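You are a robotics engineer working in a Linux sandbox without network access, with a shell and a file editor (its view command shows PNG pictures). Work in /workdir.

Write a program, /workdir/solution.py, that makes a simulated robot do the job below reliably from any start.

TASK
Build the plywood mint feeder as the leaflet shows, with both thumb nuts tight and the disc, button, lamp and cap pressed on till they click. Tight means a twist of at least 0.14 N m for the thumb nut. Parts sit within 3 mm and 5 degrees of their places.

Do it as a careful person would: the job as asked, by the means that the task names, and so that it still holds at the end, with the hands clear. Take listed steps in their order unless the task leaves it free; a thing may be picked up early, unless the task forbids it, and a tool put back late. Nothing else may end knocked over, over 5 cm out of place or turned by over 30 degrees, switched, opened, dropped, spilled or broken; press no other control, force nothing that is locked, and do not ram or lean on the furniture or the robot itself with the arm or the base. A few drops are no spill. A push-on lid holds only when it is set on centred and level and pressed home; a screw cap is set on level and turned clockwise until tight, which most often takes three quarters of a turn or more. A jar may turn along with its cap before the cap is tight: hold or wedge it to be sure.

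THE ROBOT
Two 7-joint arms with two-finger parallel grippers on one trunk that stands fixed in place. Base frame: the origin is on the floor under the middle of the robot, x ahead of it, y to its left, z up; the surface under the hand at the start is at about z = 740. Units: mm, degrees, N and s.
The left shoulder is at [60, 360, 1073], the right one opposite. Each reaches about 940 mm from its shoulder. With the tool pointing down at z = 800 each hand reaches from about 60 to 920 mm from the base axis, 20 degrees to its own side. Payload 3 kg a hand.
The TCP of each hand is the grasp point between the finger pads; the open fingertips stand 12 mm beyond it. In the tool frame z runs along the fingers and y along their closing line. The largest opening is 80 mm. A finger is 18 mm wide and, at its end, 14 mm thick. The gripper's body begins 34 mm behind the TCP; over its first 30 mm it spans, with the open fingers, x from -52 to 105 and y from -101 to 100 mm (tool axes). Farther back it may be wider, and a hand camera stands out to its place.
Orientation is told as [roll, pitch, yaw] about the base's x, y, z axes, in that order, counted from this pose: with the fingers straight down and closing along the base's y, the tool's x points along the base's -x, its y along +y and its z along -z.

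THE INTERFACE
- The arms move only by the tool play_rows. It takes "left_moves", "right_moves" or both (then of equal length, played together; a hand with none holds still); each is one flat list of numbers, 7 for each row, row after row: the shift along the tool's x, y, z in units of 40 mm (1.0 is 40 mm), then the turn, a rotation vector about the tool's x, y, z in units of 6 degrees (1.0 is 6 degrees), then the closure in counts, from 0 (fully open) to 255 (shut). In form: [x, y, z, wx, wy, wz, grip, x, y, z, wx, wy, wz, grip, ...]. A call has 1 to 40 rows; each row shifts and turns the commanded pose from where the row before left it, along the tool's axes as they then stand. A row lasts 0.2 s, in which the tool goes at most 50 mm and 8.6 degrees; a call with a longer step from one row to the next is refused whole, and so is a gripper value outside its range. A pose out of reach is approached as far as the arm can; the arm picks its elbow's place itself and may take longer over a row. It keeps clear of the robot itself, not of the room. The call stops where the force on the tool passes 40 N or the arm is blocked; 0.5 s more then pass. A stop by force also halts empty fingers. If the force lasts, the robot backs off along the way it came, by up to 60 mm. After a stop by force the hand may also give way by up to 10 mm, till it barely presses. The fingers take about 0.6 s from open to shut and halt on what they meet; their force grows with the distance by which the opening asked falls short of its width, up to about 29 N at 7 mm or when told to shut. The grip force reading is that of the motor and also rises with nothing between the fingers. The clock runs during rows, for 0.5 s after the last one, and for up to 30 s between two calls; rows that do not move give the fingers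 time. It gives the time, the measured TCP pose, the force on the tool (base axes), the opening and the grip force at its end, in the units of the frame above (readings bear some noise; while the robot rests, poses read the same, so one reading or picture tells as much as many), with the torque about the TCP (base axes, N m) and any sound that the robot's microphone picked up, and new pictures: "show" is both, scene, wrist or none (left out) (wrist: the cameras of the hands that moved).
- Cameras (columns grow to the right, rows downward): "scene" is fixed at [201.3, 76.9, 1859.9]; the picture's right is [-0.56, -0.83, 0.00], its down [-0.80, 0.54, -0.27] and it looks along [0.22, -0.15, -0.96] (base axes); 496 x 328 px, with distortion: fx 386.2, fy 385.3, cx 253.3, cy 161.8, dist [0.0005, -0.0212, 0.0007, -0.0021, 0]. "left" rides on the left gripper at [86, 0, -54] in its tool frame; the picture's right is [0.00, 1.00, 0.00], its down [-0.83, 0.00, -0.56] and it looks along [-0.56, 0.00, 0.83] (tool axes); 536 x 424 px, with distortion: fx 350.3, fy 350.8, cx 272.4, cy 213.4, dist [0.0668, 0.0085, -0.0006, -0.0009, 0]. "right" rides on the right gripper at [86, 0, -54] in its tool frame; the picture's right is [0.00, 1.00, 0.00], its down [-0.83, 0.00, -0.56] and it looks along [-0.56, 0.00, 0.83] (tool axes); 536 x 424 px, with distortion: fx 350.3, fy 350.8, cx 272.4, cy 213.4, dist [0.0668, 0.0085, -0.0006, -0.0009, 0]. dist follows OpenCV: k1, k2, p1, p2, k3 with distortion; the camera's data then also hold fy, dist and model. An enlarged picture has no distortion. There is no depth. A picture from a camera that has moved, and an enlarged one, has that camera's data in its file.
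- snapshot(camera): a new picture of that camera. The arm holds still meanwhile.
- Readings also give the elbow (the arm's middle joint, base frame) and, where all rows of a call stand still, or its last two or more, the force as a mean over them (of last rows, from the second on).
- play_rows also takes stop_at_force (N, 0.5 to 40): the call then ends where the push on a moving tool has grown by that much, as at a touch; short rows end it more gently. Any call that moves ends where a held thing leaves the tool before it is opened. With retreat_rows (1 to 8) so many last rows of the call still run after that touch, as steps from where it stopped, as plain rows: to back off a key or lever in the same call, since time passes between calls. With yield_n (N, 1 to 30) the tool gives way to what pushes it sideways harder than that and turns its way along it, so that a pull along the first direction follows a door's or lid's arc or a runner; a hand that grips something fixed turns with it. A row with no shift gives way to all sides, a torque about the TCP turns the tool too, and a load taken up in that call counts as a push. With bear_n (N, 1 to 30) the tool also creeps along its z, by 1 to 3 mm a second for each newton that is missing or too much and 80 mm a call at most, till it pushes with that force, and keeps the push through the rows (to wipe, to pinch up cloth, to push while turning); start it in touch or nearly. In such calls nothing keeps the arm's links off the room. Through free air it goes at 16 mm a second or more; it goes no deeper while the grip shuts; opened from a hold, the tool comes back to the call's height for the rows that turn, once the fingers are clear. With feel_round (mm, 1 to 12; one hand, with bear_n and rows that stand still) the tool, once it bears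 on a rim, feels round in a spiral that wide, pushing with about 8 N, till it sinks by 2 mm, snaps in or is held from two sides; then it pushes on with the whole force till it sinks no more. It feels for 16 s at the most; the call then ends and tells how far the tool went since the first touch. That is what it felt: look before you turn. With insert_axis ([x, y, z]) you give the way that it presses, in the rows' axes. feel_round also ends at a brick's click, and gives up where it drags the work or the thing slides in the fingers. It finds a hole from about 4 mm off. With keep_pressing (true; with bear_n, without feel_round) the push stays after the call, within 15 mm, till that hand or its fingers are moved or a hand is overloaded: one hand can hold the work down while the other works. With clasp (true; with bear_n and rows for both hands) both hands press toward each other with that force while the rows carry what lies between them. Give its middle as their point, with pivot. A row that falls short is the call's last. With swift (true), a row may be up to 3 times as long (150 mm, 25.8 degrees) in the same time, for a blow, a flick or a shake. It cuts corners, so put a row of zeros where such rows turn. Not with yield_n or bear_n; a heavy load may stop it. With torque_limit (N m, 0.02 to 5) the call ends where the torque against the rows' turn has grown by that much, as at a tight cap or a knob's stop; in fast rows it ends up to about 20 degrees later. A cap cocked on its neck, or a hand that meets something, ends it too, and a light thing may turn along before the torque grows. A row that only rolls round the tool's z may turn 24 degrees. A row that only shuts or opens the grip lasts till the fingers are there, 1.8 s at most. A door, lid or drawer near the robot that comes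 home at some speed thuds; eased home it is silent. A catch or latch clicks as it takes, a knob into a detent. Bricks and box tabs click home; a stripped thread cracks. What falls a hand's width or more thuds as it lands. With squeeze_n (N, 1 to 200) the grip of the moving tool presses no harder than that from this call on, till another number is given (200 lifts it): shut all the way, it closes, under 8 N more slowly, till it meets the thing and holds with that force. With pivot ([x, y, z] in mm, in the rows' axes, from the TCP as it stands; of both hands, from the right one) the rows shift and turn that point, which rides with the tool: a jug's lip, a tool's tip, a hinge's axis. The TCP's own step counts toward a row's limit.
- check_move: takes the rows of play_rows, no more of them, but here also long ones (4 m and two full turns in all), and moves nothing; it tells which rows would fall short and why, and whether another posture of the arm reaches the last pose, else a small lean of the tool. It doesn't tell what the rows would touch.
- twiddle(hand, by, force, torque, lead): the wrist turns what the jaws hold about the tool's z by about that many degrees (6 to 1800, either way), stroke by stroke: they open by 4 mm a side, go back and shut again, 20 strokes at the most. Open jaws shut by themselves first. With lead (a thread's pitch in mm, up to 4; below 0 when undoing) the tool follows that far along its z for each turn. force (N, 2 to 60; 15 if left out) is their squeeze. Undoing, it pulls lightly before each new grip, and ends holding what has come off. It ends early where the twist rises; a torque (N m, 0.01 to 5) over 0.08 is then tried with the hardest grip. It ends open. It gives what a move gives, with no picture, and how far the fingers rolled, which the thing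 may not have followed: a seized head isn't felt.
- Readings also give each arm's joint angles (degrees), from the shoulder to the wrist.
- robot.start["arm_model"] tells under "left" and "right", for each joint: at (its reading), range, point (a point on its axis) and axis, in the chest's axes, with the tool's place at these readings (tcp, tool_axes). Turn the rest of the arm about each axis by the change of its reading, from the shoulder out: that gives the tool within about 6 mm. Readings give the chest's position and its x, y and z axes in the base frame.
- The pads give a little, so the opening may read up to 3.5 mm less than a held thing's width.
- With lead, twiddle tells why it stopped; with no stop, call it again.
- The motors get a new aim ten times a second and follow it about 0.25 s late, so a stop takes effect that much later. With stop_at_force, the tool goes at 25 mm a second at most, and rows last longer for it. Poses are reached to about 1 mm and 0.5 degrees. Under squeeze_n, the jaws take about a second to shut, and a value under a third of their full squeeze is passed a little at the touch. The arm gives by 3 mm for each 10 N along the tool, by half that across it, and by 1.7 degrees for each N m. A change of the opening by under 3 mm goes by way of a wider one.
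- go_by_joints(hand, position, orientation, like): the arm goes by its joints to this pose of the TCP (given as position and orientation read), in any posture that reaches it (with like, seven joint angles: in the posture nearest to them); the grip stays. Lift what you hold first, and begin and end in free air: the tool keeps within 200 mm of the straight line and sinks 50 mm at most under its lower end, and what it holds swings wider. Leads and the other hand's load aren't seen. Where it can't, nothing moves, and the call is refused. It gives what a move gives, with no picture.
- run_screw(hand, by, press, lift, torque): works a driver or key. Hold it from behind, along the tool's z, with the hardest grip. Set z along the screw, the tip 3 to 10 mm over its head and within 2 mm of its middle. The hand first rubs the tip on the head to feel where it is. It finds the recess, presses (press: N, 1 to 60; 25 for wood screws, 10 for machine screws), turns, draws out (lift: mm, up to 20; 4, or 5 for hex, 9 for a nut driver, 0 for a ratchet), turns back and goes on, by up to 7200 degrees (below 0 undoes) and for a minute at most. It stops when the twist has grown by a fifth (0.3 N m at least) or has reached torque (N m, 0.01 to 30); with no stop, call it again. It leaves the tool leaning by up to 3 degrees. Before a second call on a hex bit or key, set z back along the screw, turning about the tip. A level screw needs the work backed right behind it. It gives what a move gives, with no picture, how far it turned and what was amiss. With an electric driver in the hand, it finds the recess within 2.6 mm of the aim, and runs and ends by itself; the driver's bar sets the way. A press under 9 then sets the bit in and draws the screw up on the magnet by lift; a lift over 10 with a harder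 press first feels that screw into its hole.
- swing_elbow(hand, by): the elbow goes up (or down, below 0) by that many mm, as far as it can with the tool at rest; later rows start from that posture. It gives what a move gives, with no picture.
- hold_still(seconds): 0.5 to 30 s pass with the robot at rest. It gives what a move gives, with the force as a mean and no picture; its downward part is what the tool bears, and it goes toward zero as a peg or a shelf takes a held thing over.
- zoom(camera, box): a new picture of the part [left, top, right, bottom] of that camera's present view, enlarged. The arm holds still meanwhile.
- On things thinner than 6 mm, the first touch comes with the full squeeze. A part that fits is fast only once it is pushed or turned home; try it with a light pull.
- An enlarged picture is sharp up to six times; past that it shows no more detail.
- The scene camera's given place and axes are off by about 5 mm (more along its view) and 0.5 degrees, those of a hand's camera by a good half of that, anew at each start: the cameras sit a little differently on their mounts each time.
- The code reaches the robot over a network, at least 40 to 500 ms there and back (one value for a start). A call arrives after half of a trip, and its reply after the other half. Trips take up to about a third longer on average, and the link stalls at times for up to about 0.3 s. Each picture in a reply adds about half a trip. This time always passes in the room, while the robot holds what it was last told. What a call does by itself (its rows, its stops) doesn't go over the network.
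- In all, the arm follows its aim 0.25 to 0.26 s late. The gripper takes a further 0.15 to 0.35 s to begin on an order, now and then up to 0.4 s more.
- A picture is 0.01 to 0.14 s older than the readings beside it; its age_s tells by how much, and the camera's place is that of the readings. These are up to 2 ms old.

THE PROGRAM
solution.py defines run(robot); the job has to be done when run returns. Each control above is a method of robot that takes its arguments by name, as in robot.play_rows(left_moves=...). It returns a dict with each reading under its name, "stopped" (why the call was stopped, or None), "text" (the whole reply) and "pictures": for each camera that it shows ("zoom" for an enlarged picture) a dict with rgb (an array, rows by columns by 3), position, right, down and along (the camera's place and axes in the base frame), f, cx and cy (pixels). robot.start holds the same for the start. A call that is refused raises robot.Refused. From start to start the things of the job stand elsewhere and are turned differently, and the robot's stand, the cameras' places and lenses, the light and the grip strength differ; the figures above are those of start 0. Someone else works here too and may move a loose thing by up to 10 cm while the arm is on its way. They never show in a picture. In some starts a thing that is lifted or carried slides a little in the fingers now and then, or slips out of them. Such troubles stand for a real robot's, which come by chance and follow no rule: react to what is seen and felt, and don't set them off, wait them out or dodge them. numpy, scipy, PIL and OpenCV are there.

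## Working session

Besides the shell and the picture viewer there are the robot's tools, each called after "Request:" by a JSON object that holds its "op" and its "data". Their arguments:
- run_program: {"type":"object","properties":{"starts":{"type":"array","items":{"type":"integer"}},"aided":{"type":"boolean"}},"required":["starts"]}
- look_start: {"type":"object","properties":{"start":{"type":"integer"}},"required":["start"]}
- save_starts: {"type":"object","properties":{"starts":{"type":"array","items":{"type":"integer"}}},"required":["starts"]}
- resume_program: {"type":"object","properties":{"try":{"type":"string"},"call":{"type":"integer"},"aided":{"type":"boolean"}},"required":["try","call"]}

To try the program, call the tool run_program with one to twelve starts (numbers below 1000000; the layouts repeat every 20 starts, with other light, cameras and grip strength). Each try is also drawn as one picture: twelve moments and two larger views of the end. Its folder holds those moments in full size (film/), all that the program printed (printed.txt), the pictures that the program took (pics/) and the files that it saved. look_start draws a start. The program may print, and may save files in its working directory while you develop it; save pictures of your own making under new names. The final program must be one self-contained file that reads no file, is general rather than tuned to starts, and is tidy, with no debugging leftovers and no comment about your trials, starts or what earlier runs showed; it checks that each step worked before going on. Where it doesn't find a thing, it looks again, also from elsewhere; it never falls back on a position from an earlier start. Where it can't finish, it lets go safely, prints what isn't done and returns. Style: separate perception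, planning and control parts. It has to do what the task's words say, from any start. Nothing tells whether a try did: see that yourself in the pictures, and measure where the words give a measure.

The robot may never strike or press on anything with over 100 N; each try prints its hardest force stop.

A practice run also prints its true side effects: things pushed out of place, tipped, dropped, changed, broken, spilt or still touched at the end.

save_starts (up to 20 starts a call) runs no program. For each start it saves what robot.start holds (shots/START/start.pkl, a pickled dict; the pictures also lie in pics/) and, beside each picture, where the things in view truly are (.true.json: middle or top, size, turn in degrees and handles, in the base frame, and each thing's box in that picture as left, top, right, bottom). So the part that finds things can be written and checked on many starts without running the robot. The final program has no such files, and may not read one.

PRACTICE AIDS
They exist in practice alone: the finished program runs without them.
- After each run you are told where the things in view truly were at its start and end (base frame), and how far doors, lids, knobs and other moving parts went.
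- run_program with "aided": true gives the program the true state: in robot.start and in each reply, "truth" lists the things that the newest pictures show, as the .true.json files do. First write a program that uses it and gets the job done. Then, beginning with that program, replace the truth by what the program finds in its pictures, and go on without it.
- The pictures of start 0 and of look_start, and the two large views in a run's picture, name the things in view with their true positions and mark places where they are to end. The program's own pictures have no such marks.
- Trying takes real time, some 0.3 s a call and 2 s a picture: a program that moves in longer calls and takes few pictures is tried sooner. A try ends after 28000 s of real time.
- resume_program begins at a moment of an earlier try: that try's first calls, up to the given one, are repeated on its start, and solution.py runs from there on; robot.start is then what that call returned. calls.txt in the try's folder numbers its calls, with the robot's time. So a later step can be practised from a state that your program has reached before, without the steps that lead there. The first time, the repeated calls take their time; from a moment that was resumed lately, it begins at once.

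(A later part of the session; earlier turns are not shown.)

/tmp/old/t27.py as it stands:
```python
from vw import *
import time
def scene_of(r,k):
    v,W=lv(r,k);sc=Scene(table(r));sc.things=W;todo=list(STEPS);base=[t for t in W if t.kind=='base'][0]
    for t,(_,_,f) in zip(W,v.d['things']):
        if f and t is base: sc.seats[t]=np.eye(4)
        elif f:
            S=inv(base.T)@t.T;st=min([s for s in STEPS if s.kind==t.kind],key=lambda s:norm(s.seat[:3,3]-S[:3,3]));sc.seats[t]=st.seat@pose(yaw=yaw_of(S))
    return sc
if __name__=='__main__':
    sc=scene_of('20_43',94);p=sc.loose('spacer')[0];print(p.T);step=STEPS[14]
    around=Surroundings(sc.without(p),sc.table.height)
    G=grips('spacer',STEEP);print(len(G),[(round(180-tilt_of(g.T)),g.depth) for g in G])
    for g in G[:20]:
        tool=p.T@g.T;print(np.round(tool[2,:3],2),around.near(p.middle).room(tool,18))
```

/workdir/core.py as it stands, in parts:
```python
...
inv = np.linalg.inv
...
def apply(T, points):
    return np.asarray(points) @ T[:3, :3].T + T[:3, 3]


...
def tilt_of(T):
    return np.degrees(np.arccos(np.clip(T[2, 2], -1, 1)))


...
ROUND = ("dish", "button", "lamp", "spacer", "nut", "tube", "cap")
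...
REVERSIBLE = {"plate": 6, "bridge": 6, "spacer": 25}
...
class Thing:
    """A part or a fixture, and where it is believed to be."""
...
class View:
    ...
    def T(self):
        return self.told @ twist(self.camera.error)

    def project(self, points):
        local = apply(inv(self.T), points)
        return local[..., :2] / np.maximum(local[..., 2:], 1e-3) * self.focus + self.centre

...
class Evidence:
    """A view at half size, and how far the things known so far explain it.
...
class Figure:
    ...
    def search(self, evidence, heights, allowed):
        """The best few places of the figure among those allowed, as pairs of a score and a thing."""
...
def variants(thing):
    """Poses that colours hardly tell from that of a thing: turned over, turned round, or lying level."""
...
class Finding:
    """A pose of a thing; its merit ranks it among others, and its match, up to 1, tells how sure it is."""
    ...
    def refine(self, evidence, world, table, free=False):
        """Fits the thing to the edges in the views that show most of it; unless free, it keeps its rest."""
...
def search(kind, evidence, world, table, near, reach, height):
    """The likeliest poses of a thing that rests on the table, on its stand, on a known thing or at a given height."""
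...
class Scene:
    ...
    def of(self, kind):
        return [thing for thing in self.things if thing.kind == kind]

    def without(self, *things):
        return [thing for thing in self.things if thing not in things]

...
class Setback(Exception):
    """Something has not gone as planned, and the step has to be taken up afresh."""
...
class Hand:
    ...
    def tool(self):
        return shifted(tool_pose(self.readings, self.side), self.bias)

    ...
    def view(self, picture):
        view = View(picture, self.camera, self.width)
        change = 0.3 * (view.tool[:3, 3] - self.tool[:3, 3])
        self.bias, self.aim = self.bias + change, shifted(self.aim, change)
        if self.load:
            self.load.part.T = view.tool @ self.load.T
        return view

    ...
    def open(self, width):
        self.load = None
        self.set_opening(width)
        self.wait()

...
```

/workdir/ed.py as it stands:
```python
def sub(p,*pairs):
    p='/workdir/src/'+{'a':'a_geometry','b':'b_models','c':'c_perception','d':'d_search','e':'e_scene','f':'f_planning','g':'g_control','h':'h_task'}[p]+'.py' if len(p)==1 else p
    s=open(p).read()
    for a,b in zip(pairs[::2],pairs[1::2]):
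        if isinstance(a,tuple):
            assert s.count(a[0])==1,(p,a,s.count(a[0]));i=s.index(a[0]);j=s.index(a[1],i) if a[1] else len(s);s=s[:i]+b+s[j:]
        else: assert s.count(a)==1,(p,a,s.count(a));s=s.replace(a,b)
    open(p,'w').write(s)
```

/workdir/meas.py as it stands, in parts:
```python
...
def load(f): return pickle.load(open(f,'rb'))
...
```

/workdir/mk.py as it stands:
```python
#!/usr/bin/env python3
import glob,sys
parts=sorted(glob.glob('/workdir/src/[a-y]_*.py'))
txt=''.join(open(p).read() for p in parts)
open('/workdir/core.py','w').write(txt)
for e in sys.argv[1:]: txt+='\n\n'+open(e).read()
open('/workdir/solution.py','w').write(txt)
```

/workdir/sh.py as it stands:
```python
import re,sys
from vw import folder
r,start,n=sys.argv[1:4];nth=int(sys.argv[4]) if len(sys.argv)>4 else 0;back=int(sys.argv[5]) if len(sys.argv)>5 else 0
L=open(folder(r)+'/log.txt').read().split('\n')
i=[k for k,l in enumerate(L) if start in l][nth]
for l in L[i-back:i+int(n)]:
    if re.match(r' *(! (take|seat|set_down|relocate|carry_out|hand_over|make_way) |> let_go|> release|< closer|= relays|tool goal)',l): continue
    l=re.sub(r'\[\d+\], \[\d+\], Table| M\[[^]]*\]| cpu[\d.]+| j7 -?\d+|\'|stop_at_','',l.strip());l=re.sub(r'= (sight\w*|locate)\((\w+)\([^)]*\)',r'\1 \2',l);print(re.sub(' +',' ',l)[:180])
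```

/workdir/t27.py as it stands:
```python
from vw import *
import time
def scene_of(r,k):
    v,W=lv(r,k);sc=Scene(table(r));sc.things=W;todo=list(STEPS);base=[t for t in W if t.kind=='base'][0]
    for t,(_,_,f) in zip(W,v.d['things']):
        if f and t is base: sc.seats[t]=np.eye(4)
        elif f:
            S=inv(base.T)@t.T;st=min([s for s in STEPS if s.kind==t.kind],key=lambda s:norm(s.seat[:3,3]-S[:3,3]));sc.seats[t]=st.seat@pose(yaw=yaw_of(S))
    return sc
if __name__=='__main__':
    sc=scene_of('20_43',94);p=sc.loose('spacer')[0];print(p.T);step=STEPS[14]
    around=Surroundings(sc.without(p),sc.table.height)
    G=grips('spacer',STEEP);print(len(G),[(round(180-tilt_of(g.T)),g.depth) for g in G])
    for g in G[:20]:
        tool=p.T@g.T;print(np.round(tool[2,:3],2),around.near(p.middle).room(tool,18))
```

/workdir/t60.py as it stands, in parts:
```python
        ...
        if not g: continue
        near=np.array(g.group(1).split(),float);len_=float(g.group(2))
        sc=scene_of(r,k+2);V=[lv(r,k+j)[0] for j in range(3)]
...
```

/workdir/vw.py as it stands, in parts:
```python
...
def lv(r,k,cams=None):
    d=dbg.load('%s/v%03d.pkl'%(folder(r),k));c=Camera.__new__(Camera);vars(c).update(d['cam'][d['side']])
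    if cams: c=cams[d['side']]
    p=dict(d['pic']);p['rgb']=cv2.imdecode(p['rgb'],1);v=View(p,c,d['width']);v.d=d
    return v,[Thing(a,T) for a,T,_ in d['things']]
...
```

```bash
cd /workdir && sed -i 's/len_=float(g.group(2))/len_=float(g.group(2))%60/; s/logs=sorted(glob.glob(.runs\/02\[1-9\]\*\/log.txt.))/logs=sorted(glob.glob(sys.argv[2] if len(sys.argv)>2 else "runs\/02[1-9]*\/log.txt"))/' t60.py && grep -n "locate(\(cap\|nut\|dish\|tube\|button\|lamp\)" runs/0[23]*/log.txt | grep True | cut -c1-200 | awk -F'->' '{print substr($1,1,24), $2}' | grep -v "t8[0-9]\|t9[0-9]" | head -40; python3 sh.py 25_48 'locate(nut' 14
```

```text
runs/022_start60/log.txt  True (643.2 -52.4 739.9 y-43.9 t0.0)  cpu8.7
runs/022_start60/log.txt  True (613.7 -8.4 739.9 y150.3 t0.0) belief-truth [ 0.75  0.54 -0.06] yaw 76.3 cpu9
runs/022_start60/log.txt  True (634.9 -431.7 739.9 y-125.5 t0.0) belief-truth [-0.12  0.32 -0.51] yaw 
runs/022_start60/log.txt  True (528.2 -187.8 739.9 y157.9 t0.0) belief-truth [152.23 222.16  -0.11] yaw -
runs/022_start70/log.txt  True (765.2 50.2 740.0 y37.2 t0.0) belief-truth [0.23 0.13 0.08] yaw 52.2 cpu7.7
runs/022_start70/log.txt  True (776.1 -233.5 740.0 y-140.8 t0.0)  cpu6.7
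runs/022_start73/log.txt  True (605.3 -528.4 739.3 y51.5 t0.0)  cpu6.5
runs/022_start73/log.txt  True (472.8 -437.5 739.3 y94.6 t0.0)  cpu7.0
runs/022_start73/log.txt  True (357.0 26.1 739.3 y-19.1 t0.0) belief-truth [ 0.02 -0.92 -0.19] yaw -54.1 cpu6
runs/025_start48/log.txt  True (525.6 -583.5 740.0 y76.3 t0.0)  cpu6.4
runs/025_start48/log.txt  True (410.0 -616.6 740.0 y46.4 t0.0)  cpu6.1
runs/027_start109/log.tx  True (653.3 -160.0 740.0 y-76.2 t0.0)  cpu2.3
runs/027_start109/log.tx  True (455.7 -116.0 740.0 y54.8 t0.0)  cpu2.4
runs/030_start132/log.tx  True (565.7 -234.2 740.0 y-52.3 t0.0)  cpu2.9
runs/032_start133/log.tx  True (492.7 -223.4 740.0 y164.0 t0.0)  cpu2.4
runs/032_start138/log.tx  True (423.9 -45.8 747.1 y-86.4 t0.0)  cpu2.0
runs/032_start138/log.tx  True (530.0 -251.4 741.3 y94.7 t9.9)  cpu2.1
runs/032_start145/log.tx  True (594.3 -254.0 740.0 y-19.7 t0.0)  cpu3.2
runs/034_start139/log.tx  True (496.5 32.8 746.8 y-93.7 t0.0)  cpu2.2
runs/034_start149/log.tx  True (505.2 41.6 751.8 y-95.9 t0.2)  cpu2.3
runs/035_start200/log.tx  True (565.0 -274.9 769.0 y96.2 t0.0)  cpu2.6
runs/035_start200/log.tx  True (686.2 39.9 740.0 y-106.7 t0.0)  cpu3.3
runs/035_start202/log.tx  True (654.6 -117.9 822.4 y-91.4 t3.1)  cpu3.3
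runs/035_start203/log.tx  True (518.7 -15.3 751.8 y130.2 t0.2)  cpu6.1
runs/035_start203/log.tx  True (553.5 -359.3 770.6 y-85.1 t0.9)  cpu2.2
runs/035_start204/log.tx  True (496.9 -161.2 740.0 y135.4 t0.0)  cpu1.4
runs/035_start204/log.tx  True (415.6 -184.6 740.0 y-100.0 t0.0)  cpu2.6
runs/035_start204/log.tx  True (426.6 -61.7 868.2 y-94.0 t0.1)  cpu5.1
runs/035_start207/log.tx  True (422.7 -6.4 751.1 y-87.5 t0.4)  cpu2.6
runs/035_start210/log.tx  True (798.7 -152.0 740.0 y66.8 t0.0)  cpu1.5
runs/035_start210/log.tx  True (798.7 -152.0 740.0 y-36.1 t0.0)  cpu1.4
runs/035_start210/log.tx  True (798.8 -152.1 740.0 y-84.0 t0.0)  cpu1.4
runs/035_start210/log.tx  True (798.8 -152.1 740.0 y-57.3 t0.0)  cpu1.4
runs/035_start210/log.tx  True (798.9 -152.1 740.0 y32.3 t0.0)  cpu1.3
runs/035_start210/log.tx  True (798.9 -152.1 740.0 y143.4 t0.0)  cpu1.4
runs/035_start210/log.tx  True (798.7 -152.1 740.0 y-135.4 t0.0)  cpu1.4
runs/035_start210/log.tx  True (798.8 -152.0 740.0 y-122.5 t0.0)  cpu1.4
runs/035_start210/log.tx  True (798.8 -152.2 740.0 y115.6 t0.0)  cpu1.6
runs/035_start210/log.tx  True (798.9 -152.0 740.0 y49.2 t0.0)  cpu1.5
runs/035_start211/log.tx  True (474.5 -38.1 754.6 y-172.1 t6.6)  cpu4.1
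locate nut, [3], [ 526.14 -583.75 747. ], 0.00) -> True (525.6 -583.5 740.0 y76.3 t0.0) 
< look_round True
> take(way[nut right w20 gap32 room8.0 c2.1 lean0 (543.4 -69.6 868.4 y108.1 t0.0)])
#374 878s R16 [ 525.9 -583.5 817.2] F[ 0.2 -0.3 0.6] w31.4
sight nut, view102, 110) -> True (525.3 -583.6 740.0 y76.6 t0.0) 
> grasp(nut(525.3 -583.6 740.0 y76.6 t0.0), Grip)
#376 881s R4 [ 525.4 -583.6 771.3] F[-0.8 -0.7 0.4] w31.4 {force: 4}
#377 883s R9 [ 524.4 -582.8 757. ] F[-0.5 0.1 0.8] w31.4 {force: 5}
#378 885s R1 [ 524.5 -583. 757.2] F[0.9 0.2 0.2] w19.0
#379 886s R3 [ 524.1 -582.9 787.5] F[ 0.5 -0.2 -0.9] w19.0 {force: 12}
> seat(right, step:nut, -0.00)
#380 891s R21 [544.3 -69.6 940.6] F[-0.3 0.6 -0.4] w19.0
sight_held nut, view103, False) -> 0.83 (544.3 -69.7 923.2 y108.3 t0.4) 
= sight_feeder(view104, 0.50) -> True deck(497.5 -112.3 831.5 y108.2 t0.0) belief-truth [ 0.52 -0.26 -0.92] yaw 0.2
```

```bash
cd /workdir && python3 - <<'EOF'
from ed import sub
sub('d','''    if kind in ROUND and kind not in REVERSIBLE and abs(thing.T[2, 2]) > 0.9:''','''    if kind == "cap" and abs(thing.T[2, 2]) > 0.9:''',
'max(best, *others, best, key','max([best, *others], key')
EOF
python3 mk.py dev.py; grep -n "locate(cap" runs/0*/log.txt | cut -c1-190; cat > t76.py <<'EOF'
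from t27 import *
import re
for f in sorted(glob.glob('runs/034*/log.txt')):
    r=os.path.dirname(f);m=re.search(r'= sight\(cap\([^)]*\), view(\d+)',open(f).read())
    if not m: continue
    k=int(m.group(1));sc=scene_of(r,k);p=sc.of('cap')[0];W=sc.without(p);E=[Evidence(lv(r,k)[0],W,sc.table)]
    a=Finding(Thing('cap',p.T)).refine(E,W,sc.table);b=Finding(variants(a.thing)[-1]).refine(E,W,sc.table)
    print(r,'up %.2f %.0f  flip %.2f %.0f ratio %.2f'%(a.edges,a.gain,b.edges,b.gain,b.merit/b.odds/a.merit))
EOF
python3 t76.py
```

```text
runs/022_start60/log.txt:119:        = locate(cap(638.0 -91.8 739.9 y131.9 t0.0), [3], [642.9  -52.7  745.84], 60) -> True (643.2 -52.4 739.9 y-43.9 t0.0)  cpu8.7
runs/032_start145/log.txt:738:      = locate(cap(591.4 -382.7 740.0 y48.2 t0.0), [3], [ 593.93 -253.45  745.95], 0.00) -> True (594.3 -254.0 740.0 y-19.7 t0.0)  cpu3.2
runs/035_start200/log.txt:1147:      = locate(cap(660.8 321.0 740.0 y1.6 t0.0), [3], [684.76  40.39 745.95], 0.00) -> True (686.2 39.9 740.0 y-106.7 t0.0)  cpu3.3
runs/034_start144 up 0.98 834  flip 0.80 703 ratio 0.59
runs/034_start146 up 0.80 509  flip 0.60 391 ratio 0.47
runs/034_start147 up 0.95 926  flip 0.77 754 ratio 0.56
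runs/034_start148 up 0.94 1055  flip 0.78 880 ratio 0.60
runs/034_start149 up 0.98 828  flip 0.81 698 ratio 0.60
runs/034_start150 up 0.96 958  flip 0.78 793 ratio 0.57
runs/034_start151 up 0.94 951  flip 0.78 786 ratio 0.60
runs/034_start152 up 0.94 792  flip 0.75 680 ratio 0.57
runs/034_start153 up 0.88 785  flip 0.73 679 ratio 0.62
runs/034_start154 up 0.93 780  flip 0.74 663 ratio 0.56
runs/034_start155 up 0.93 469  flip 0.76 404 ratio 0.61
```

```bash
cd /workdir && python3 - <<'EOF'
from ed import sub
sub('d',' * (1 + 0.1 * (finding is best))','')
sub('f','''            if len(across) and np.ptp(across) < 72:''','''            endwise = part.kind in ROUND and abs(tool[:3, 1] @ part.T[:3, 2]) > 0.7
            if len(across) and np.ptp(across) < 72 and not endwise:''')
sub('g','''class Load:''','''class Misfit(Setback):
    """A part has not gone home, however it was tried."""


class Load:''')
sub('h','''raise Setback(f"the {step.kind} does not go home")''','''raise Misfit(f"the {step.kind} does not go home")''',
'''                troubled = True
''','''                attempts[step] += 2 * isinstance(setback, Misfit)
                troubled = True
''')
EOF
python3 mk.py dev.py; cat runs/032_start138/printed.txt | cut -c1-200; grep -n "view[0-9]*" -o runs/032_start138/log.txt | tail -3; grep -n "locate(lamp\|sight(lamp\|take(way\[lamp\|sight(button" runs/032_start138/log.txt | cut -c1-200
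```

```text
Taking up the dish again: the dish has left the left hand.
Taking up the board again: the board has left the left hand.
Taking up the wall again: the wall does not go home.
Stopped: no grip brings the lamp to its place.  Not done: lamp, disc, spacer, spacer, bridge, nut, nut, tube, cap.
calls 336 clock 782 real 1164 cpu 94
602:view123
604:view123
609:view124
521:    = sight(button(614.6 -395.9 740.0 y-105.2 t0.0), view105, 110) -> True (614.5 -396.0 740.0 y-104.9 t0.0)  cpu0.1
612:        = locate(lamp(534.0 -251.8 740.0 y-78.1 t0.0), [3], [ 533.44 -251.56  760.  ], 0.00) -> True (530.0 -251.4 741.3 y94.7 t9.9)  cpu2.1
```

```bash
cd /workdir && python3 - <<'EOF'
from vw import *
ims=[]
for k in (122,123,124):
    v,W=lv('32_138',k);l=[t for t in W if t.kind=='holder'][0];c=v.project(apply(l.T,np.array([0,0,30.]))).astype(int)
    im=np.uint8(np.clip(v.raw,0,255))[...,::-1];x,y=np.clip(c,130,v.size-130);ims.append(cv2.resize(im[y-130:y+130,x-130:x+130],None,fx=2,fy=2,interpolation=cv2.INTER_CUBIC))
cv2.imwrite('v/a.png',np.hstack(ims))
for t in W:
    if t.kind in('lamp','spacer','holder','button','servo'): print(t.kind,t.T[:3,3].round(1),round(tilt_of(t.T)),apply(inv(l.T),t.T[:3,3]).round(1))
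EOF
ls shots | head -30; python3 - <<'EOF'
import json,glob
for f in glob.glob('/workdir/shots/18/pics/*scene*.true.json')+glob.glob('/workdir/shots/18/*scene*.true.json'):
    d=json.load(open(f));d=d if isinstance(d,list) else d.get('things',d)
    for o in d:
        if any(s in str(o.get('name')) for s in('lamp','spacer','holder','button','servo','nut')): print({k:v for k,v in o.items() if k!='box'})
EOF
```

```text
holder [ 535.9 -265.8  740. ] 0 [0. 0. 0.]
servo [451.5 -55.5 793.5] 0 [-84.6 210.2  53.5]
button [ 435.2 -128.7  820. ] 0 [-100.8  137.    80. ]
spacer [ 599.4 -156.8  740. ] 0 [ 63.4 109.    0. ]
lamp [ 534.  -251.8  740. ] 0 [-2. 14.  0.]
0
1
10
11
12
13
14
15
16
17
18
19
2
3
4
5
6
7
8
9
{'name': 'servo plate', 'centre': [460.0, 305.0, 759.0], 'size': [124.0, 42.0, 6.0], 'yaw': -90.0, 'tilt': 0, 'foot_top_z': [756.0, 762.0]}
{'name': 'servo', 'centre': [629.0, -240.0, 766.0], 'size': [54.0, 20.0, 53.0], 'yaw': 25.0, 'tilt': 0, 'foot_top_z': [740.0, 793.0]}
{'name': 'spacer', 'centre': [599.0, -156.0, 752.0], 'size': [13.0, 13.0, 25.0], 'yaw': -2.0, 'tilt': 0, 'foot_top_z': [740.0, 765.0]}
{'name': 'spacer', 'centre': [513.0, -301.0, 752.0], 'size': [13.0, 13.0, 25.0], 'yaw': 136.0, 'tilt': 0, 'foot_top_z': [740.0, 765.0]}
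{'name': 'start button', 'centre': [614.0, -396.0, 756.0], 'size': [20.0, 20.0, 32.0], 'yaw': 111.0, 'tilt': 0, 'foot_top_z': [740.0, 772.0]}
```

View /workdir/v/a.png

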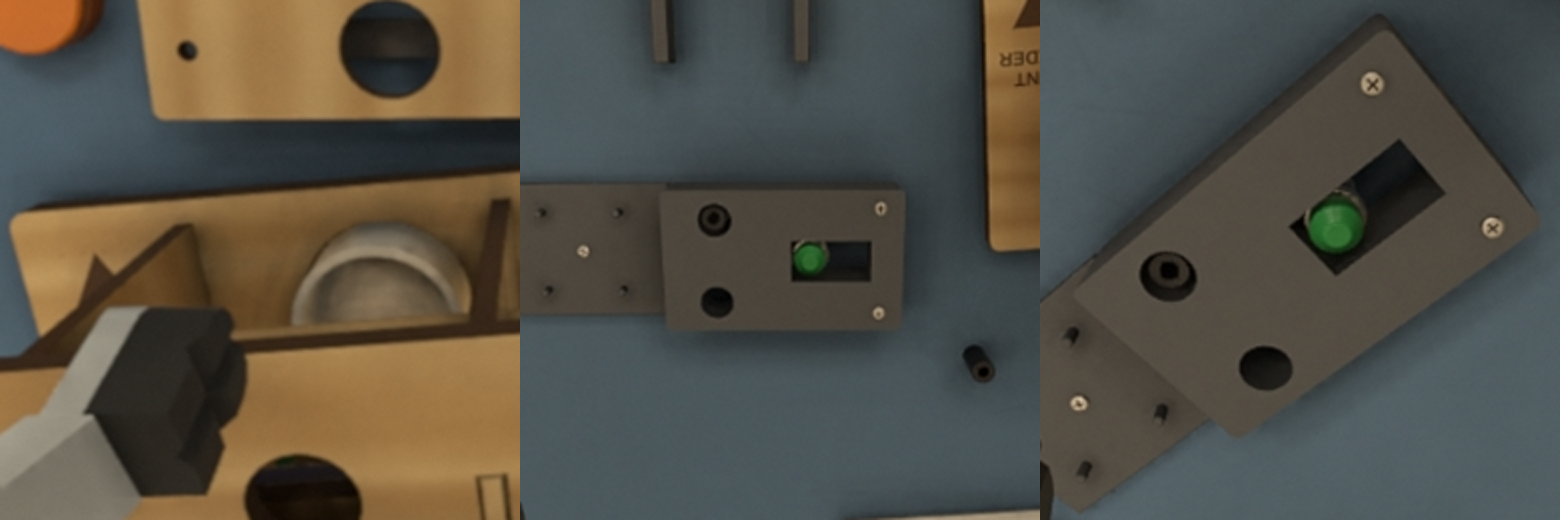

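```bash
cd /workdir && cp -r src bak/src_036 && python3 mk.py dev.py && python3 -c "import solution"
```

```text
(no output)
```

Request:
{"op": "run_program", "data": {"starts": [156,157,159,160,161,162,163,164,165,166,167,169]}}

```text
start 156: the program ran to its end; ended at 907 s after 436 calls; force stops 0; side effects: none; picture: runs/036_start156/film.png
truly, at the start (base frame, mm): feeder base middle [506.0, -103.0, 751.0], turned 84.0 degrees; side wall middle [420.0, 125.0, 790.0], turned -90.0 degrees; cross brace middle [388.0, 255.0, 758.0], turned -90.0 degrees; side wall middle [420.0, 75.0, 790.0], turned -90.0 degrees; cross brace middle [432.0, 255.0, 758.0], turned -90.0 degrees; servo plate middle [510.0, 255.0, 759.0], turned -90.0 degrees; controller board middle [667.0, 229.0, 746.0], turned 122.0 degrees; block battery middle [546.0, 374.0, 749.0], turned 95.0 degrees; catch dish middle [672.0, -37.0, 750.0], turned 66.0 degrees; hopper bridge middle [382.0, -90.0, 759.0], turned 0.0 degrees; feeder deck middle [435.0, -340.0, 785.0], turned -90.0 degrees; servo middle [380.0, -203.0, 766.0], turned 104.0 degrees; spacer middle [679.0, -257.0, 752.0], turned 135.0 degrees; spacer middle [656.0, -367.0, 752.0], turned -91.0 degrees; hopper tube middle [665.0, -130.0, 782.0], turned -132.0 degrees; start button middle [682.0, -219.0, 756.0], turned 55.0 degrees
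truly, at the end (base frame, mm): feeder base middle [507.0, -103.0, 751.0], turned 84.0 degrees; side wall middle [501.0, -153.0, 791.0], turned 84.0 degrees; cross brace middle [560.0, -109.0, 817.0], turned -96.0 degrees; side wall middle [512.0, -53.0, 791.0], turned 84.0 degrees; cross brace middle [453.0, -97.0, 817.0], turned -96.0 degrees; servo plate middle [507.0, -103.0, 817.0], turned -97.0 degrees; controller board middle [473.0, -100.0, 763.0], turned 84.0 degrees; block battery middle [498.0, -181.0, 756.0], turned 83.0 degrees; catch dish middle [541.0, -117.0, 757.0], turned 120.0 degrees; hopper bridge middle [510.0, -77.0, 866.0], turned 83.0 degrees; feeder deck middle [506.0, -103.0, 855.0], turned 84.0 degrees; servo middle [506.0, -103.0, 819.0], turned 84.0 degrees; spacer middle [566.0, -83.0, 850.0], turned 124.0 degrees; spacer middle [453.0, -71.0, 850.0], turned 99.0 degrees; hopper tube middle [509.0, -77.0, 887.0], turned -107.0 degrees; start button middle [537.0, -33.0, 836.0], turned 131.0 degrees
The feeder is built.
calls 436 clock 907 real 1527 cpu 60

start 157: the program ran to its end; ended at 1438 s after 752 calls; force stops 0; side effects: none; picture: runs/036_start157/film.png
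truly, at the start (base frame, mm): feeder base middle [558.0, 122.0, 751.0], turned -84.0 degrees; side wall middle [470.0, 325.0, 790.0], turned -90.0 degrees; cross brace middle [438.0, 455.0, 758.0], turned -90.0 degrees; side wall middle [470.0, 275.0, 790.0], turned -90.0 degrees; cross brace middle [482.0, 455.0, 758.0], turned -90.0 degrees; servo plate middle [560.0, 455.0, 759.0], turned -90.0 degrees; controller board middle [769.0, 475.0, 746.0], turned 117.0 degrees; block battery middle [657.0, 444.0, 749.0], turned -92.0 degrees; catch dish middle [725.0, 181.0, 750.0], turned -92.0 degrees; hopper bridge middle [432.0, 110.0, 759.0], turned 0.0 degrees; feeder deck middle [485.0, -140.0, 785.0], turned -90.0 degrees; servo middle [635.0, -90.0, 769.0], turned -90.0 degrees; spacer middle [720.0, 2.0, 752.0], turned 140.0 degrees; spacer middle [747.0, -221.0, 752.0], turned -54.0 degrees; hopper tube middle [679.0, 93.0, 782.0], turned -81.0 degrees; start button middle [686.0, 43.0, 756.0], turned 81.0 degrees
truly, at the end (base frame, mm): feeder base middle [558.0, 123.0, 751.0], turned -84.0 degrees; side wall middle [563.0, 73.0, 791.0], turned -84.0 degrees; side wall middle [553.0, 172.0, 791.0], turned -85.0 degrees; block battery middle [550.0, 200.0, 756.0], turned -84.0 degrees; catch dish middle [520.0, 130.0, 757.0], turned 112.0 degrees; hopper bridge middle [560.0, 96.0, 866.0], turned -84.0 degrees; feeder deck middle [558.0, 122.0, 855.0], turned -84.0 degrees; spacer middle [617.0, 102.0, 850.0], turned -29.0 degrees; spacer middle [504.0, 91.0, 850.0], turned -68.0 degrees; hopper tube middle [561.0, 96.0, 887.0], turned 173.0 degrees; start button middle [543.0, 47.0, 836.0], turned -79.0 degrees; pilot lamp middle [587.0, 52.0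, 836.0], turned 87.0 degrees; thumb nut middle [618.0, 102.0, 876.0], turned -109.0 degrees; thumb nut middle [504.0, 91.0, 876.0], turned 130.0 degrees; pocket disc middle [557.0, 133.0, 848.0], turned -84.0 degrees; hopper cap middle [690.0, -369.0, 746.0], turned -116.0 degrees
Taking up the cap again: the right arm does not reach its goal.
Stopped: the cap could not be fitted.  Not done: cap.
calls 752 clock 1438 real 2138 cpu 214

start 159: the program ran to its end; ended at 930 s after 502 calls; force stops 0; side effects: none; picture: runs/036_start159/film.png
truly, at the start (base frame, mm): feeder base middle [531.0, 20.0, 751.0], turned -94.0 degrees; side wall middle [420.0, 225.0, 790.0], turned -90.0 degrees; cross brace middle [388.0, 355.0, 758.0], turned -90.0 degrees; side wall middle [420.0, 175.0, 790.0], turned -90.0 degrees; cross brace middle [432.0, 355.0, 758.0], turned -90.0 degrees; servo plate middle [510.0, 355.0, 759.0], turned -90.0 degrees; controller board middle [540.0, 201.0, 756.0], turned -90.0 degrees; block battery middle [672.0, 416.0, 749.0], turned -125.0 degrees; catch dish middle [667.0, 107.0, 750.0], turned -89.0 degrees; hopper bridge middle [382.0, 10.0, 759.0], turned 0.0 degrees; feeder deck middle [435.0, -240.0, 785.0], turned -90.0 degrees; servo middle [733.0, -262.0, 766.0], turned 154.0 degrees; spacer middle [663.0, -182.0, 752.0], turned 64.0 degrees; spacer middle [490.0, -118.0, 752.0], turned -173.0 degrees; hopper tube middle [597.0, -133.0, 782.0], turned 140.0 degrees; start button middle [675.0, -135.0, 756.0], turned -94.0 degrees
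truly, at the end (base frame, mm): feeder base middle [532.0, 20.0, 751.0], turned -94.0 degrees; side wall middle [528.0, -30.0, 791.0], turned -94.0 degrees; side wall middle [535.0, 70.0, 791.0], turned -94.0 degrees; catch dish middle [496.0, 32.0, 757.0], turned -90.0 degrees; hopper bridge middle [530.0, -6.0, 866.0], turned 87.0 degrees; feeder deck middle [532.0, 20.0, 855.0], turned -94.0 degrees; spacer middle [474.0, -2.0, 850.0], turned -104.0 degrees; hopper tube middle [530.0, -7.0, 887.0], turned -143.0 degrees; start button middle [505.0, -51.0, 836.0], turned -108.0 degrees; pilot lamp middle [549.0, -54.0, 836.0], turned 7.0 degrees; thumb nut middle [587.0, -9.0, 876.0], turned 94.0 degrees; thumb nut middle [473.0, -2.0, 876.0], turned 68.0 degrees; pocket disc middle [533.0, 29.0, 848.0], turned -93.0 degrees; hopper cap middle [530.0, -7.0, 928.0], turned -150.0 degrees
Taking up the nut again: the nut does not lie as it was first seen.
Taking up the nut again: the nut does not lie as it was first seen.
Taking up the nut again: the nut does not lie as it was first seen.
The feeder is built.
calls 502 clock 930 real 1533 cpu 63

start 160: the program ran to its end; ended at 1059 s after 498 calls; force stops 0; side effects: none; picture: runs/036_start160/film.png
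truly, at the start (base frame, mm): feeder base middle [480.0, -39.0, 751.0], turned -94.0 degrees; side wall middle [370.0, 175.0, 790.0], turned -90.0 degrees; cross brace middle [338.0, 305.0, 758.0], turned -90.0 degrees; side wall middle [370.0, 125.0, 790.0], turned -90.0 degrees; cross brace middle [382.0, 305.0, 758.0], turned -90.0 degrees; servo plate middle [460.0, 305.0, 759.0], turned -90.0 degrees; controller board middle [489.0, 150.0, 756.0], turned -101.0 degrees; block battery middle [524.0, 308.0, 749.0], turned 94.0 degrees; catch dish middle [624.0, -6.0, 750.0], turned -93.0 degrees; hopper bridge middle [332.0, -40.0, 759.0], turned 0.0 degrees; feeder deck middle [385.0, -290.0, 785.0], turned -90.0 degrees; servo middle [455.0, -452.0, 766.0], turned -151.0 degrees; spacer middle [649.0, -255.0, 752.0], turned 100.0 degrees; spacer middle [289.0, -86.0, 752.0], turned 11.0 degrees; hopper tube middle [628.0, -367.0, 782.0], turned 48.0 degrees; start button middle [632.0, -434.0, 756.0], turned -32.0 degrees
truly, at the end (base frame, mm): feeder base middle [479.0, -39.0, 751.0], turned -94.0 degrees; side wall middle [482.0, 11.0, 791.0], turned 86.0 degrees; side wall middle [476.0, -89.0, 791.0], turned -94.0 degrees; hopper bridge middle [477.0, -65.0, 866.0], turned -94.0 degrees; feeder deck middle [479.0, -39.0, 855.0], turned -94.0 degrees; hopper tube middle [477.0, -65.0, 887.0], turned 40.0 degrees; start button middle [452.0, -111.0, 836.0], turned -67.0 degrees; pilot lamp middle [496.0, -113.0, 836.0], turned -120.0 degrees; thumb nut middle [534.0, -69.0, 876.0], turned 149.0 degrees; thumb nut middle [420.0, -61.0, 876.0], turned 159.0 degrees; pocket disc middle [480.0, -29.0, 848.0], turned -92.0 degrees; hopper cap middle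 [477.0, -65.0, 928.0], turned -119.0 degrees
Taking up the wall again: the wall has left the left hand.
Taking up the brace again: the brace has left the left hand.
The feeder is built.
calls 498 clock 1059 real 1657 cpu 65

start 161: the program ran to its end; ended at 1343 s after 596 calls; force stops 0; side effects: none; picture: runs/036_start161/film.png
truly, at the start (base frame, mm): feeder base middle [520.0, 10.0, 751.0], turned -90.0 degrees; side wall middle [420.0, 225.0, 790.0], turned -90.0 degrees; cross brace middle [388.0, 355.0, 758.0], turned -90.0 degrees; side wall middle [420.0, 175.0, 790.0], turned -90.0 degrees; cross brace middle [432.0, 355.0, 758.0], turned -90.0 degrees; servo plate middle [510.0, 355.0, 759.0], turned -90.0 degrees; controller board middle [537.0, 206.0, 756.0], turned -92.0 degrees; block battery middle [641.0, 352.0, 749.0], turned -59.0 degrees; catch dish middle [658.0, 62.0, 750.0], turned -171.0 degrees; hopper bridge middle [382.0, 10.0, 759.0], turned 0.0 degrees; feeder deck middle [435.0, -240.0, 785.0], turned -90.0 degrees; servo middle [564.0, -413.0, 750.0], turned 28.0 degrees; spacer middle [339.0, -210.0, 752.0], turned 51.0 degrees; spacer middle [479.0, -398.0, 752.0], turned 164.0 degrees; hopper tube middle [677.0, -113.0, 782.0], turned -51.0 degrees; start button middle [370.0, -111.0, 769.0], turned -49.0 degrees
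truly, at the end (base frame, mm): feeder base middle [520.0, 10.0, 751.0], turned -90.0 degrees; side wall middle [520.0, -40.0, 791.0], turned -90.0 degrees; side wall middle [521.0, 60.0, 791.0], turned -90.0 degrees; catch dish middle [485.0, 19.0, 757.0], turned 94.0 degrees; hopper bridge middle [521.0, -17.0, 866.0], turned -90.0 degrees; feeder deck middle [520.0, 10.0, 855.0], turned -90.0 degrees; hopper tube middle [521.0, -17.0, 887.0], turned 23.0 degrees; start button middle [498.0, -63.0, 836.0], turned -105.0 degrees; pilot lamp middle [542.0, -63.0, 836.0], turned 151.0 degrees; thumb nut middle [463.0, -16.0, 876.0], turned -3.0 degrees; thumb nut middle [577.0, -17.0, 876.0], turned 122.0 degrees; pocket disc middle [520.0, 20.0, 848.0], turned -89.0 degrees; hopper cap middle [521.0, -17.0, 928.0], turned 114.0 degrees
Taking up the nut again: the nut has left the right hand.
Taking up the nut again: the nut has left the right hand.
The feeder is built.
calls 596 clock 1343 real 1947 cpu 145

start 162: the program ran to its end; ended at 902 s after 418 calls; force stops 0; side effects: none; picture: runs/036_start162/film.png
truly, at the start (base frame, mm): feeder base middle [631.0, -45.0, 751.0], turned -91.0 degrees; side wall middle [520.0, 175.0, 790.0], turned -90.0 degrees; cross brace middle [488.0, 305.0, 758.0], turned -90.0 degrees; side wall middle [520.0, 125.0, 790.0], turned -90.0 degrees; cross brace middle [532.0, 305.0, 758.0], turned -90.0 degrees; servo plate middle [610.0, 305.0, 759.0], turned -90.0 degrees; controller board middle [819.0, 275.0, 746.0], turned -138.0 degrees; block battery middle [686.0, 246.0, 749.0], turned -64.0 degrees; catch dish middle [774.0, -48.0, 750.0], turned -115.0 degrees; hopper bridge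 middle [482.0, -40.0, 759.0], turned 0.0 degrees; feeder deck middle [535.0, -290.0, 785.0], turned -90.0 degrees; servo middle [653.0, -521.0, 766.0], turned -5.0 degrees; spacer middle [631.0, -462.0, 752.0], turned 94.0 degrees; spacer middle [763.0, -474.0, 752.0], turned 122.0 degrees; hopper tube middle [841.0, -261.0, 782.0], turned 178.0 degrees; start button middle [801.0, -321.0, 756.0], turned -179.0 degrees
truly, at the end (base frame, mm): feeder base middle [632.0, -45.0, 751.0], turned -91.0 degrees; side wall middle [631.0, -95.0, 791.0], turned -91.0 degrees; side wall middle [633.0, 5.0, 791.0], turned -91.0 degrees; hopper bridge middle [632.0, -71.0, 866.0], turned 89.0 degrees; feeder deck middle [632.0, -45.0, 855.0], turned -91.0 degrees; hopper tube middle [631.0, -71.0, 887.0], turned 112.0 degrees; start button middle [609.0, -117.0, 836.0], turned -171.0 degrees; pilot lamp middle [653.0, -118.0, 836.0], turned 89.0 degrees; thumb nut middle [575.0, -70.0, 876.0], turned 7.0 degrees; thumb nut middle [689.0, -72.0, 876.0], turned -143.0 degrees; pocket disc middle [632.0, -34.0, 848.0], turned -90.0 degrees; hopper cap middle [631.0, -71.0, 928.0], turned 140.0 degrees
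Taking up the nut again: the nut does not lie as it was first seen.
The feeder is built.
calls 418 clock 902 real 1458 cpu 58

start 163: the program ran to its end; ended at 897 s after 454 calls; force stops 0; side effects: none; picture: runs/036_start163/film.png
truly, at the start (base frame, mm): feeder base middle [511.0, -73.0, 751.0], turned -92.0 degrees; side wall middle [420.0, 125.0, 790.0], turned -90.0 degrees; cross brace middle [388.0, 255.0, 758.0], turned -90.0 degrees; side wall middle [420.0, 75.0, 790.0], turned -90.0 degrees; cross brace middle [432.0, 255.0, 758.0], turned -90.0 degrees; servo plate middle [510.0, 255.0, 759.0], turned -90.0 degrees; controller board middle [556.0, 119.0, 756.0], turned 89.0 degrees; block battery middle [600.0, 333.0, 749.0], turned 80.0 degrees; catch dish middle [678.0, 222.0, 750.0], turned 107.0 degrees; hopper bridge middle [382.0, -90.0, 759.0], turned 0.0 degrees; feeder deck middle [435.0, -340.0, 785.0], turned -90.0 degrees; servo middle [731.0, -332.0, 766.0], turned -139.0 degrees; spacer middle [353.0, -480.0, 752.0], turned 124.0 degrees; spacer middle [654.0, -213.0, 752.0], turned -46.0 degrees; hopper tube middle [662.0, -69.0, 782.0], turned -141.0 degrees; start button middle [540.0, -512.0, 756.0], turned 126.0 degrees
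truly, at the end (base frame, mm): feeder base middle [511.0, -72.0, 751.0], turned -92.0 degrees; side wall middle [513.0, -22.0, 791.0], turned -92.0 degrees; side wall middle [510.0, -122.0, 791.0], turned -92.0 degrees; catch dish middle [475.0, -61.0, 757.0], turned 156.0 degrees; hopper bridge middle [511.0, -97.0, 866.0], turned 88.0 degrees; feeder deck middle [512.0, -72.0, 855.0], turned -92.0 degrees; hopper tube middle [512.0, -97.0, 887.0], turned -179.0 degrees; start button middle [488.0, -144.0, 836.0], turned -107.0 degrees; pilot lamp middle [532.0, -146.0, 836.0], turned -85.0 degrees; thumb nut middle [568.0, -100.0, 876.0], turned 42.0 degrees; thumb nut middle [454.0, -96.0, 876.0], turned 3.0 degrees; pocket disc middle [512.0, -62.0, 848.0], turned -91.0 degrees; hopper cap middle [512.0, -97.0, 928.0], turned -144.0 degrees
The feeder is built.
calls 454 clock 897 real 1488 cpu 58

start 164: the program ran to its end; ended at 1115 s after 549 calls; force stops 0; side effects: none; picture: runs/036_start164/film.png
truly, at the start (base frame, mm): feeder base middle [420.0, -40.0, 751.0], turned -90.0 degrees; side wall middle [320.0, 175.0, 790.0], turned -90.0 degrees; cross brace middle [288.0, 305.0, 758.0], turned -90.0 degrees; side wall middle [320.0, 125.0, 790.0], turned -90.0 degrees; cross brace middle [332.0, 305.0, 758.0], turned -90.0 degrees; servo plate middle [410.0, 305.0, 759.0], turned -90.0 degrees; controller board middle [441.0, 147.0, 756.0], turned -93.0 degrees; block battery middle [562.0, 33.0, 749.0], turned -162.0 degrees; catch dish middle [276.0, -159.0, 750.0], turned 4.0 degrees; hopper bridge middle [282.0, -40.0, 759.0], turned 0.0 degrees; feeder deck middle [335.0, -290.0, 785.0], turned -90.0 degrees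; servo middle [358.0, -473.0, 766.0], turned 21.0 degrees; spacer middle [476.0, -371.0, 757.0], turned 163.0 degrees; spacer middle [436.0, -451.0, 752.0], turned 45.0 degrees; hopper tube middle [541.0, -33.0, 782.0], turned 158.0 degrees; start button middle [563.0, -259.0, 756.0], turned 97.0 degrees
truly, at the end (base frame, mm): feeder base middle [420.0, -40.0, 751.0], turned -90.0 degrees; side wall middle [420.0, 10.0, 791.0], turned 90.0 degrees; side wall middle [420.0, -90.0, 791.0], turned -90.0 degrees; catch dish middle [384.0, -30.0, 757.0], turned -92.0 degrees; hopper bridge middle [420.0, -66.0, 866.0], turned -91.0 degrees; feeder deck middle [420.0, -40.0, 855.0], turned -90.0 degrees; hopper tube middle [420.0, -66.0, 887.0], turned 26.0 degrees; start button middle [397.0, -113.0, 836.0], turned 88.0 degrees; pilot lamp middle [441.0, -113.0, 836.0], turned 55.0 degrees; thumb nut middle [363.0, -65.0, 876.0], turned 31.0 degrees; thumb nut middle [477.0, -66.0, 876.0], turned -2.0 degrees; pocket disc middle [421.0, -30.0, 848.0], turned -91.0 degrees; hopper cap middle [420.0, -66.0, 928.0], turned 86.0 degrees
The feeder is put together, but a thumb nut is not tight.
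calls 549 clock 1115 real 1743 cpu 69

start 165: the program ran to its end; ended at 1140 s after 511 calls; force stops 0; side effects: none; picture: runs/036_start165/film.png
truly, at the start (base frame, mm): feeder base middle [463.0, 76.0, 751.0], turned -90.0 degrees; side wall middle [370.0, 275.0, 790.0], turned -90.0 degrees; cross brace middle [338.0, 405.0, 758.0], turned -90.0 degrees; side wall middle [370.0, 225.0, 790.0], turned -90.0 degrees; cross brace middle [382.0, 405.0, 758.0], turned -90.0 degrees; servo plate middle [460.0, 405.0, 759.0], turned -90.0 degrees; controller board middle [493.0, 251.0, 756.0], turned -90.0 degrees; block battery middle [567.0, 389.0, 749.0], turned -128.0 degrees; catch dish middle [686.0, 373.0, 750.0], turned 81.0 degrees; hopper bridge middle [332.0, 60.0, 759.0], turned 0.0 degrees; feeder deck middle [385.0, -190.0, 785.0], turned -90.0 degrees; servo middle [720.0, -347.0, 766.0], turned -133.0 degrees; spacer middle [686.0, -210.0, 752.0], turned -43.0 degrees; spacer middle [583.0, -210.0, 752.0], turned -120.0 degrees; hopper tube middle [593.0, 71.0, 782.0], turned -76.0 degrees; start button middle [402.0, -70.0, 756.0], turned -77.0 degrees
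truly, at the end (base frame, mm): feeder base middle [463.0, 76.0, 751.0], turned -90.0 degrees; side wall middle [463.0, 126.0, 791.0], turned 90.0 degrees; side wall middle [463.0, 26.0, 791.0], turned -90.0 degrees; catch dish middle [426.0, 86.0, 757.0], turned 56.0 degrees; hopper bridge middle [463.0, 50.0, 866.0], turned 90.0 degrees; feeder deck middle [463.0, 76.0, 855.0], turned -90.0 degrees; hopper tube middle [463.0, 50.0, 887.0], turned 116.0 degrees; start button middle [441.0, 3.0, 836.0], turned 19.0 degrees; pilot lamp middle [485.0, 3.0, 836.0], turned -45.0 degrees; thumb nut middle [406.0, 50.0, 876.0], turned 48.0 degrees; thumb nut middle [520.0, 50.0, 876.0], turned -111.0 degrees; pocket disc middle [463.0, 86.0, 848.0], turned -90.0 degrees; hopper cap middle [463.0, 50.0, 928.0], turned -1.0 degrees
Taking up the lamp again: the lamp does not lie as it was first seen.
The feeder is built.
calls 511 clock 1140 real 1806 cpu 71

start 166: the program ran to its end; ended at 1070 s after 502 calls; force stops 0; side effects: none; picture: runs/036_start166/film.png
truly, at the start (base frame, mm): feeder base middle [462.0, -38.0, 751.0], turned -79.0 degrees; side wall middle [370.0, 175.0, 790.0], turned -90.0 degrees; cross brace middle [338.0, 305.0, 758.0], turned -90.0 degrees; side wall middle [370.0, 125.0, 790.0], turned -90.0 degrees; cross brace middle [382.0, 305.0, 758.0], turned -90.0 degrees; servo plate middle [460.0, 305.0, 759.0], turned -90.0 degrees; controller board middle [494.0, 145.0, 756.0], turned -82.0 degrees; block battery middle [659.0, 314.0, 749.0], turned -93.0 degrees; catch dish middle [611.0, 52.0, 750.0], turned -167.0 degrees; hopper bridge middle [332.0, -40.0, 759.0], turned 0.0 degrees; feeder deck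 middle [385.0, -290.0, 785.0], turned -90.0 degrees; servo middle [712.0, -233.0, 766.0], turned -130.0 degrees; spacer middle [650.0, -294.0, 752.0], turned -144.0 degrees; hopper tube middle [535.0, 277.0, 782.0], turned 170.0 degrees; start button middle [613.0, -168.0, 756.0], turned 171.0 degrees; pilot lamp middle [607.0, -352.0, 749.0], turned 91.0 degrees
truly, at the end (base frame, mm): feeder base middle [462.0, -37.0, 751.0], turned -79.0 degrees; side wall middle [472.0, -86.0, 791.0], turned 101.0 degrees; side wall middle [452.0, 12.0, 791.0], turned -79.0 degrees; hopper bridge middle [466.0, -63.0, 866.0], turned -80.0 degrees; feeder deck middle [462.0, -37.0, 855.0], turned -79.0 degrees; hopper tube middle [467.0, -63.0, 887.0], turned 85.0 degrees; start button middle [454.0, -113.0, 836.0], turned 176.0 degrees; pilot lamp middle [497.0, -105.0, 836.0], turned -161.0 degrees; thumb nut middle [523.0, -52.0, 876.0], turned -33.0 degrees; thumb nut middle [411.0, -73.0, 876.0], turned 124.0 degrees; pocket disc middle [460.0, -28.0, 848.0], turned -80.0 degrees; hopper cap middle [467.0, -63.0, 928.0], turned 78.0 degrees
Taking up the battery again: the battery has left the left hand.
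The feeder is built.
calls 502 clock 1070 real 1766 cpu 78

start 167: the program ran to its end; ended at 1075 s after 550 calls; force stops 0; side effects: none; picture: runs/036_start167/film.png
truly, at the start (base frame, mm): feeder base middle [431.0, -12.0, 751.0], turned -88.0 degrees; side wall middle [320.0, 225.0, 790.0], turned -90.0 degrees; cross brace middle [288.0, 355.0, 758.0], turned -90.0 degrees; side wall middle [320.0, 175.0, 790.0], turned -90.0 degrees; cross brace middle [332.0, 355.0, 758.0], turned -90.0 degrees; servo plate middle [410.0, 355.0, 759.0], turned -90.0 degrees; controller board middle [532.0, 316.0, 746.0], turned -180.0 degrees; block battery middle [481.0, 419.0, 749.0], turned 127.0 degrees; catch dish middle [589.0, -11.0, 750.0], turned -97.0 degrees; hopper bridge middle [282.0, 10.0, 759.0], turned 0.0 degrees; feeder deck middle [335.0, -240.0, 785.0], turned -90.0 degrees; servo middle [231.0, -166.0, 766.0], turned -112.0 degrees; spacer middle [611.0, -171.0, 752.0], turned 73.0 degrees; spacer middle [601.0, -300.0, 752.0], turned -128.0 degrees; hopper tube middle [586.0, -102.0, 782.0], turned -137.0 degrees; start button middle [549.0, -165.0, 756.0], turned 107.0 degrees
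truly, at the end (base frame, mm): feeder base middle [431.0, -13.0, 751.0], turned -88.0 degrees; side wall middle [429.0, 36.0, 791.0], turned -88.0 degrees; cross brace middle [485.0, -12.0, 817.0], turned -88.0 degrees; side wall middle [432.0, -63.0, 791.0], turned -88.0 degrees; cross brace middle [377.0, -15.0, 817.0], turned -88.0 degrees; servo plate middle [431.0, -14.0, 817.0], turned -88.0 degrees; controller board middle [465.0, -12.0, 763.0], turned -88.0 degrees; block battery middle [430.0, 65.0, 756.0], turned -88.0 degrees; catch dish middle [395.0, -5.0, 757.0], turned 22.0 degrees; hopper bridge middle [431.0, -40.0, 866.0], turned -89.0 degrees; feeder deck middle [431.0, -14.0, 855.0], turned -88.0 degrees; spacer middle [488.0, -38.0, 850.0], turned -129.0 degrees; spacer middle [374.0, -41.0, 850.0], turned -105.0 degrees; hopper tube middle [431.0, -40.0, 887.0], turned -157.0 degrees; start button middle [411.0, -87.0, 836.0], turned 4.0 degrees; pilot lamp middle [455.0, -86.0, 836.0], turned -141.0 degrees
Taking up the battery again: the battery does not lie as it was first seen.
Taking up the battery again: the battery does not lie as it was first seen.
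Taking up the nut again: the nut has left the right hand.
Taking up the nut again: the nut has left the right hand.
The feeder is put together, but a thumb nut is not tight.
calls 550 clock 1074 real 1708 cpu 68

start 169: the program ran to its end; ended at 1049 s after 471 calls; force stops 0; side effects: none; picture: runs/036_start169/film.png
truly, at the start (base frame, mm): feeder base middle [529.0, 28.0, 751.0], turned -94.0 degrees; side wall middle [420.0, 225.0, 790.0], turned -90.0 degrees; cross brace middle [388.0, 355.0, 758.0], turned -90.0 degrees; side wall middle [420.0, 175.0, 790.0], turned -90.0 degrees; cross brace middle [432.0, 355.0, 758.0], turned -90.0 degrees; servo plate middle [510.0, 355.0, 759.0], turned -90.0 degrees; controller board middle [536.0, 196.0, 756.0], turned -87.0 degrees; block battery middle [710.0, 367.0, 749.0], turned -75.0 degrees; catch dish middle [673.0, 78.0, 750.0], turned -87.0 degrees; hopper bridge middle [382.0, 10.0, 759.0], turned 0.0 degrees; feeder deck middle [435.0, -240.0, 785.0], turned -90.0 degrees; servo middle [553.0, -411.0, 750.0], turned 173.0 degrees; spacer middle [538.0, -157.0, 752.0], turned 45.0 degrees; spacer middle [425.0, -11.0, 752.0], turned 91.0 degrees; hopper tube middle [649.0, -87.0, 782.0], turned 15.0 degrees; start button middle [384.0, -100.0, 756.0], turned 31.0 degrees
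truly, at the end (base frame, mm): feeder base middle [529.0, 28.0, 751.0], turned -94.0 degrees; side wall middle [533.0, 78.0, 791.0], turned 86.0 degrees; side wall middle [525.0, -22.0, 791.0], turned -94.0 degrees; controller board middle [563.0, 26.0, 763.0], turned -94.0 degrees; catch dish middle [493.0, 40.0, 757.0], turned 26.0 degrees; hopper bridge middle [526.0, 2.0, 866.0], turned 85.0 degrees; feeder deck middle [529.0, 27.0, 855.0], turned -95.0 degrees; hopper tube middle [526.0, 2.0, 887.0], turned -149.0 degrees; start button middle [501.0, -44.0, 836.0], turned -67.0 degrees; pilot lamp middle [545.0, -47.0, 836.0], turned 66.0 degrees; thumb nut middle [583.0, -3.0, 876.0], turned 16.0 degrees; thumb nut middle [470.0, 6.0, 876.0], turned 25.0 degrees; pocket disc middle [530.0, 37.0, 848.0], turned -95.0 degrees; hopper cap middle [526.0, 2.0, 928.0], turned -34.0 degrees
Taking up the servo again: the servo has left the right hand.
The feeder is built.
calls 471 clock 1049 real 1602 cpu 70
```

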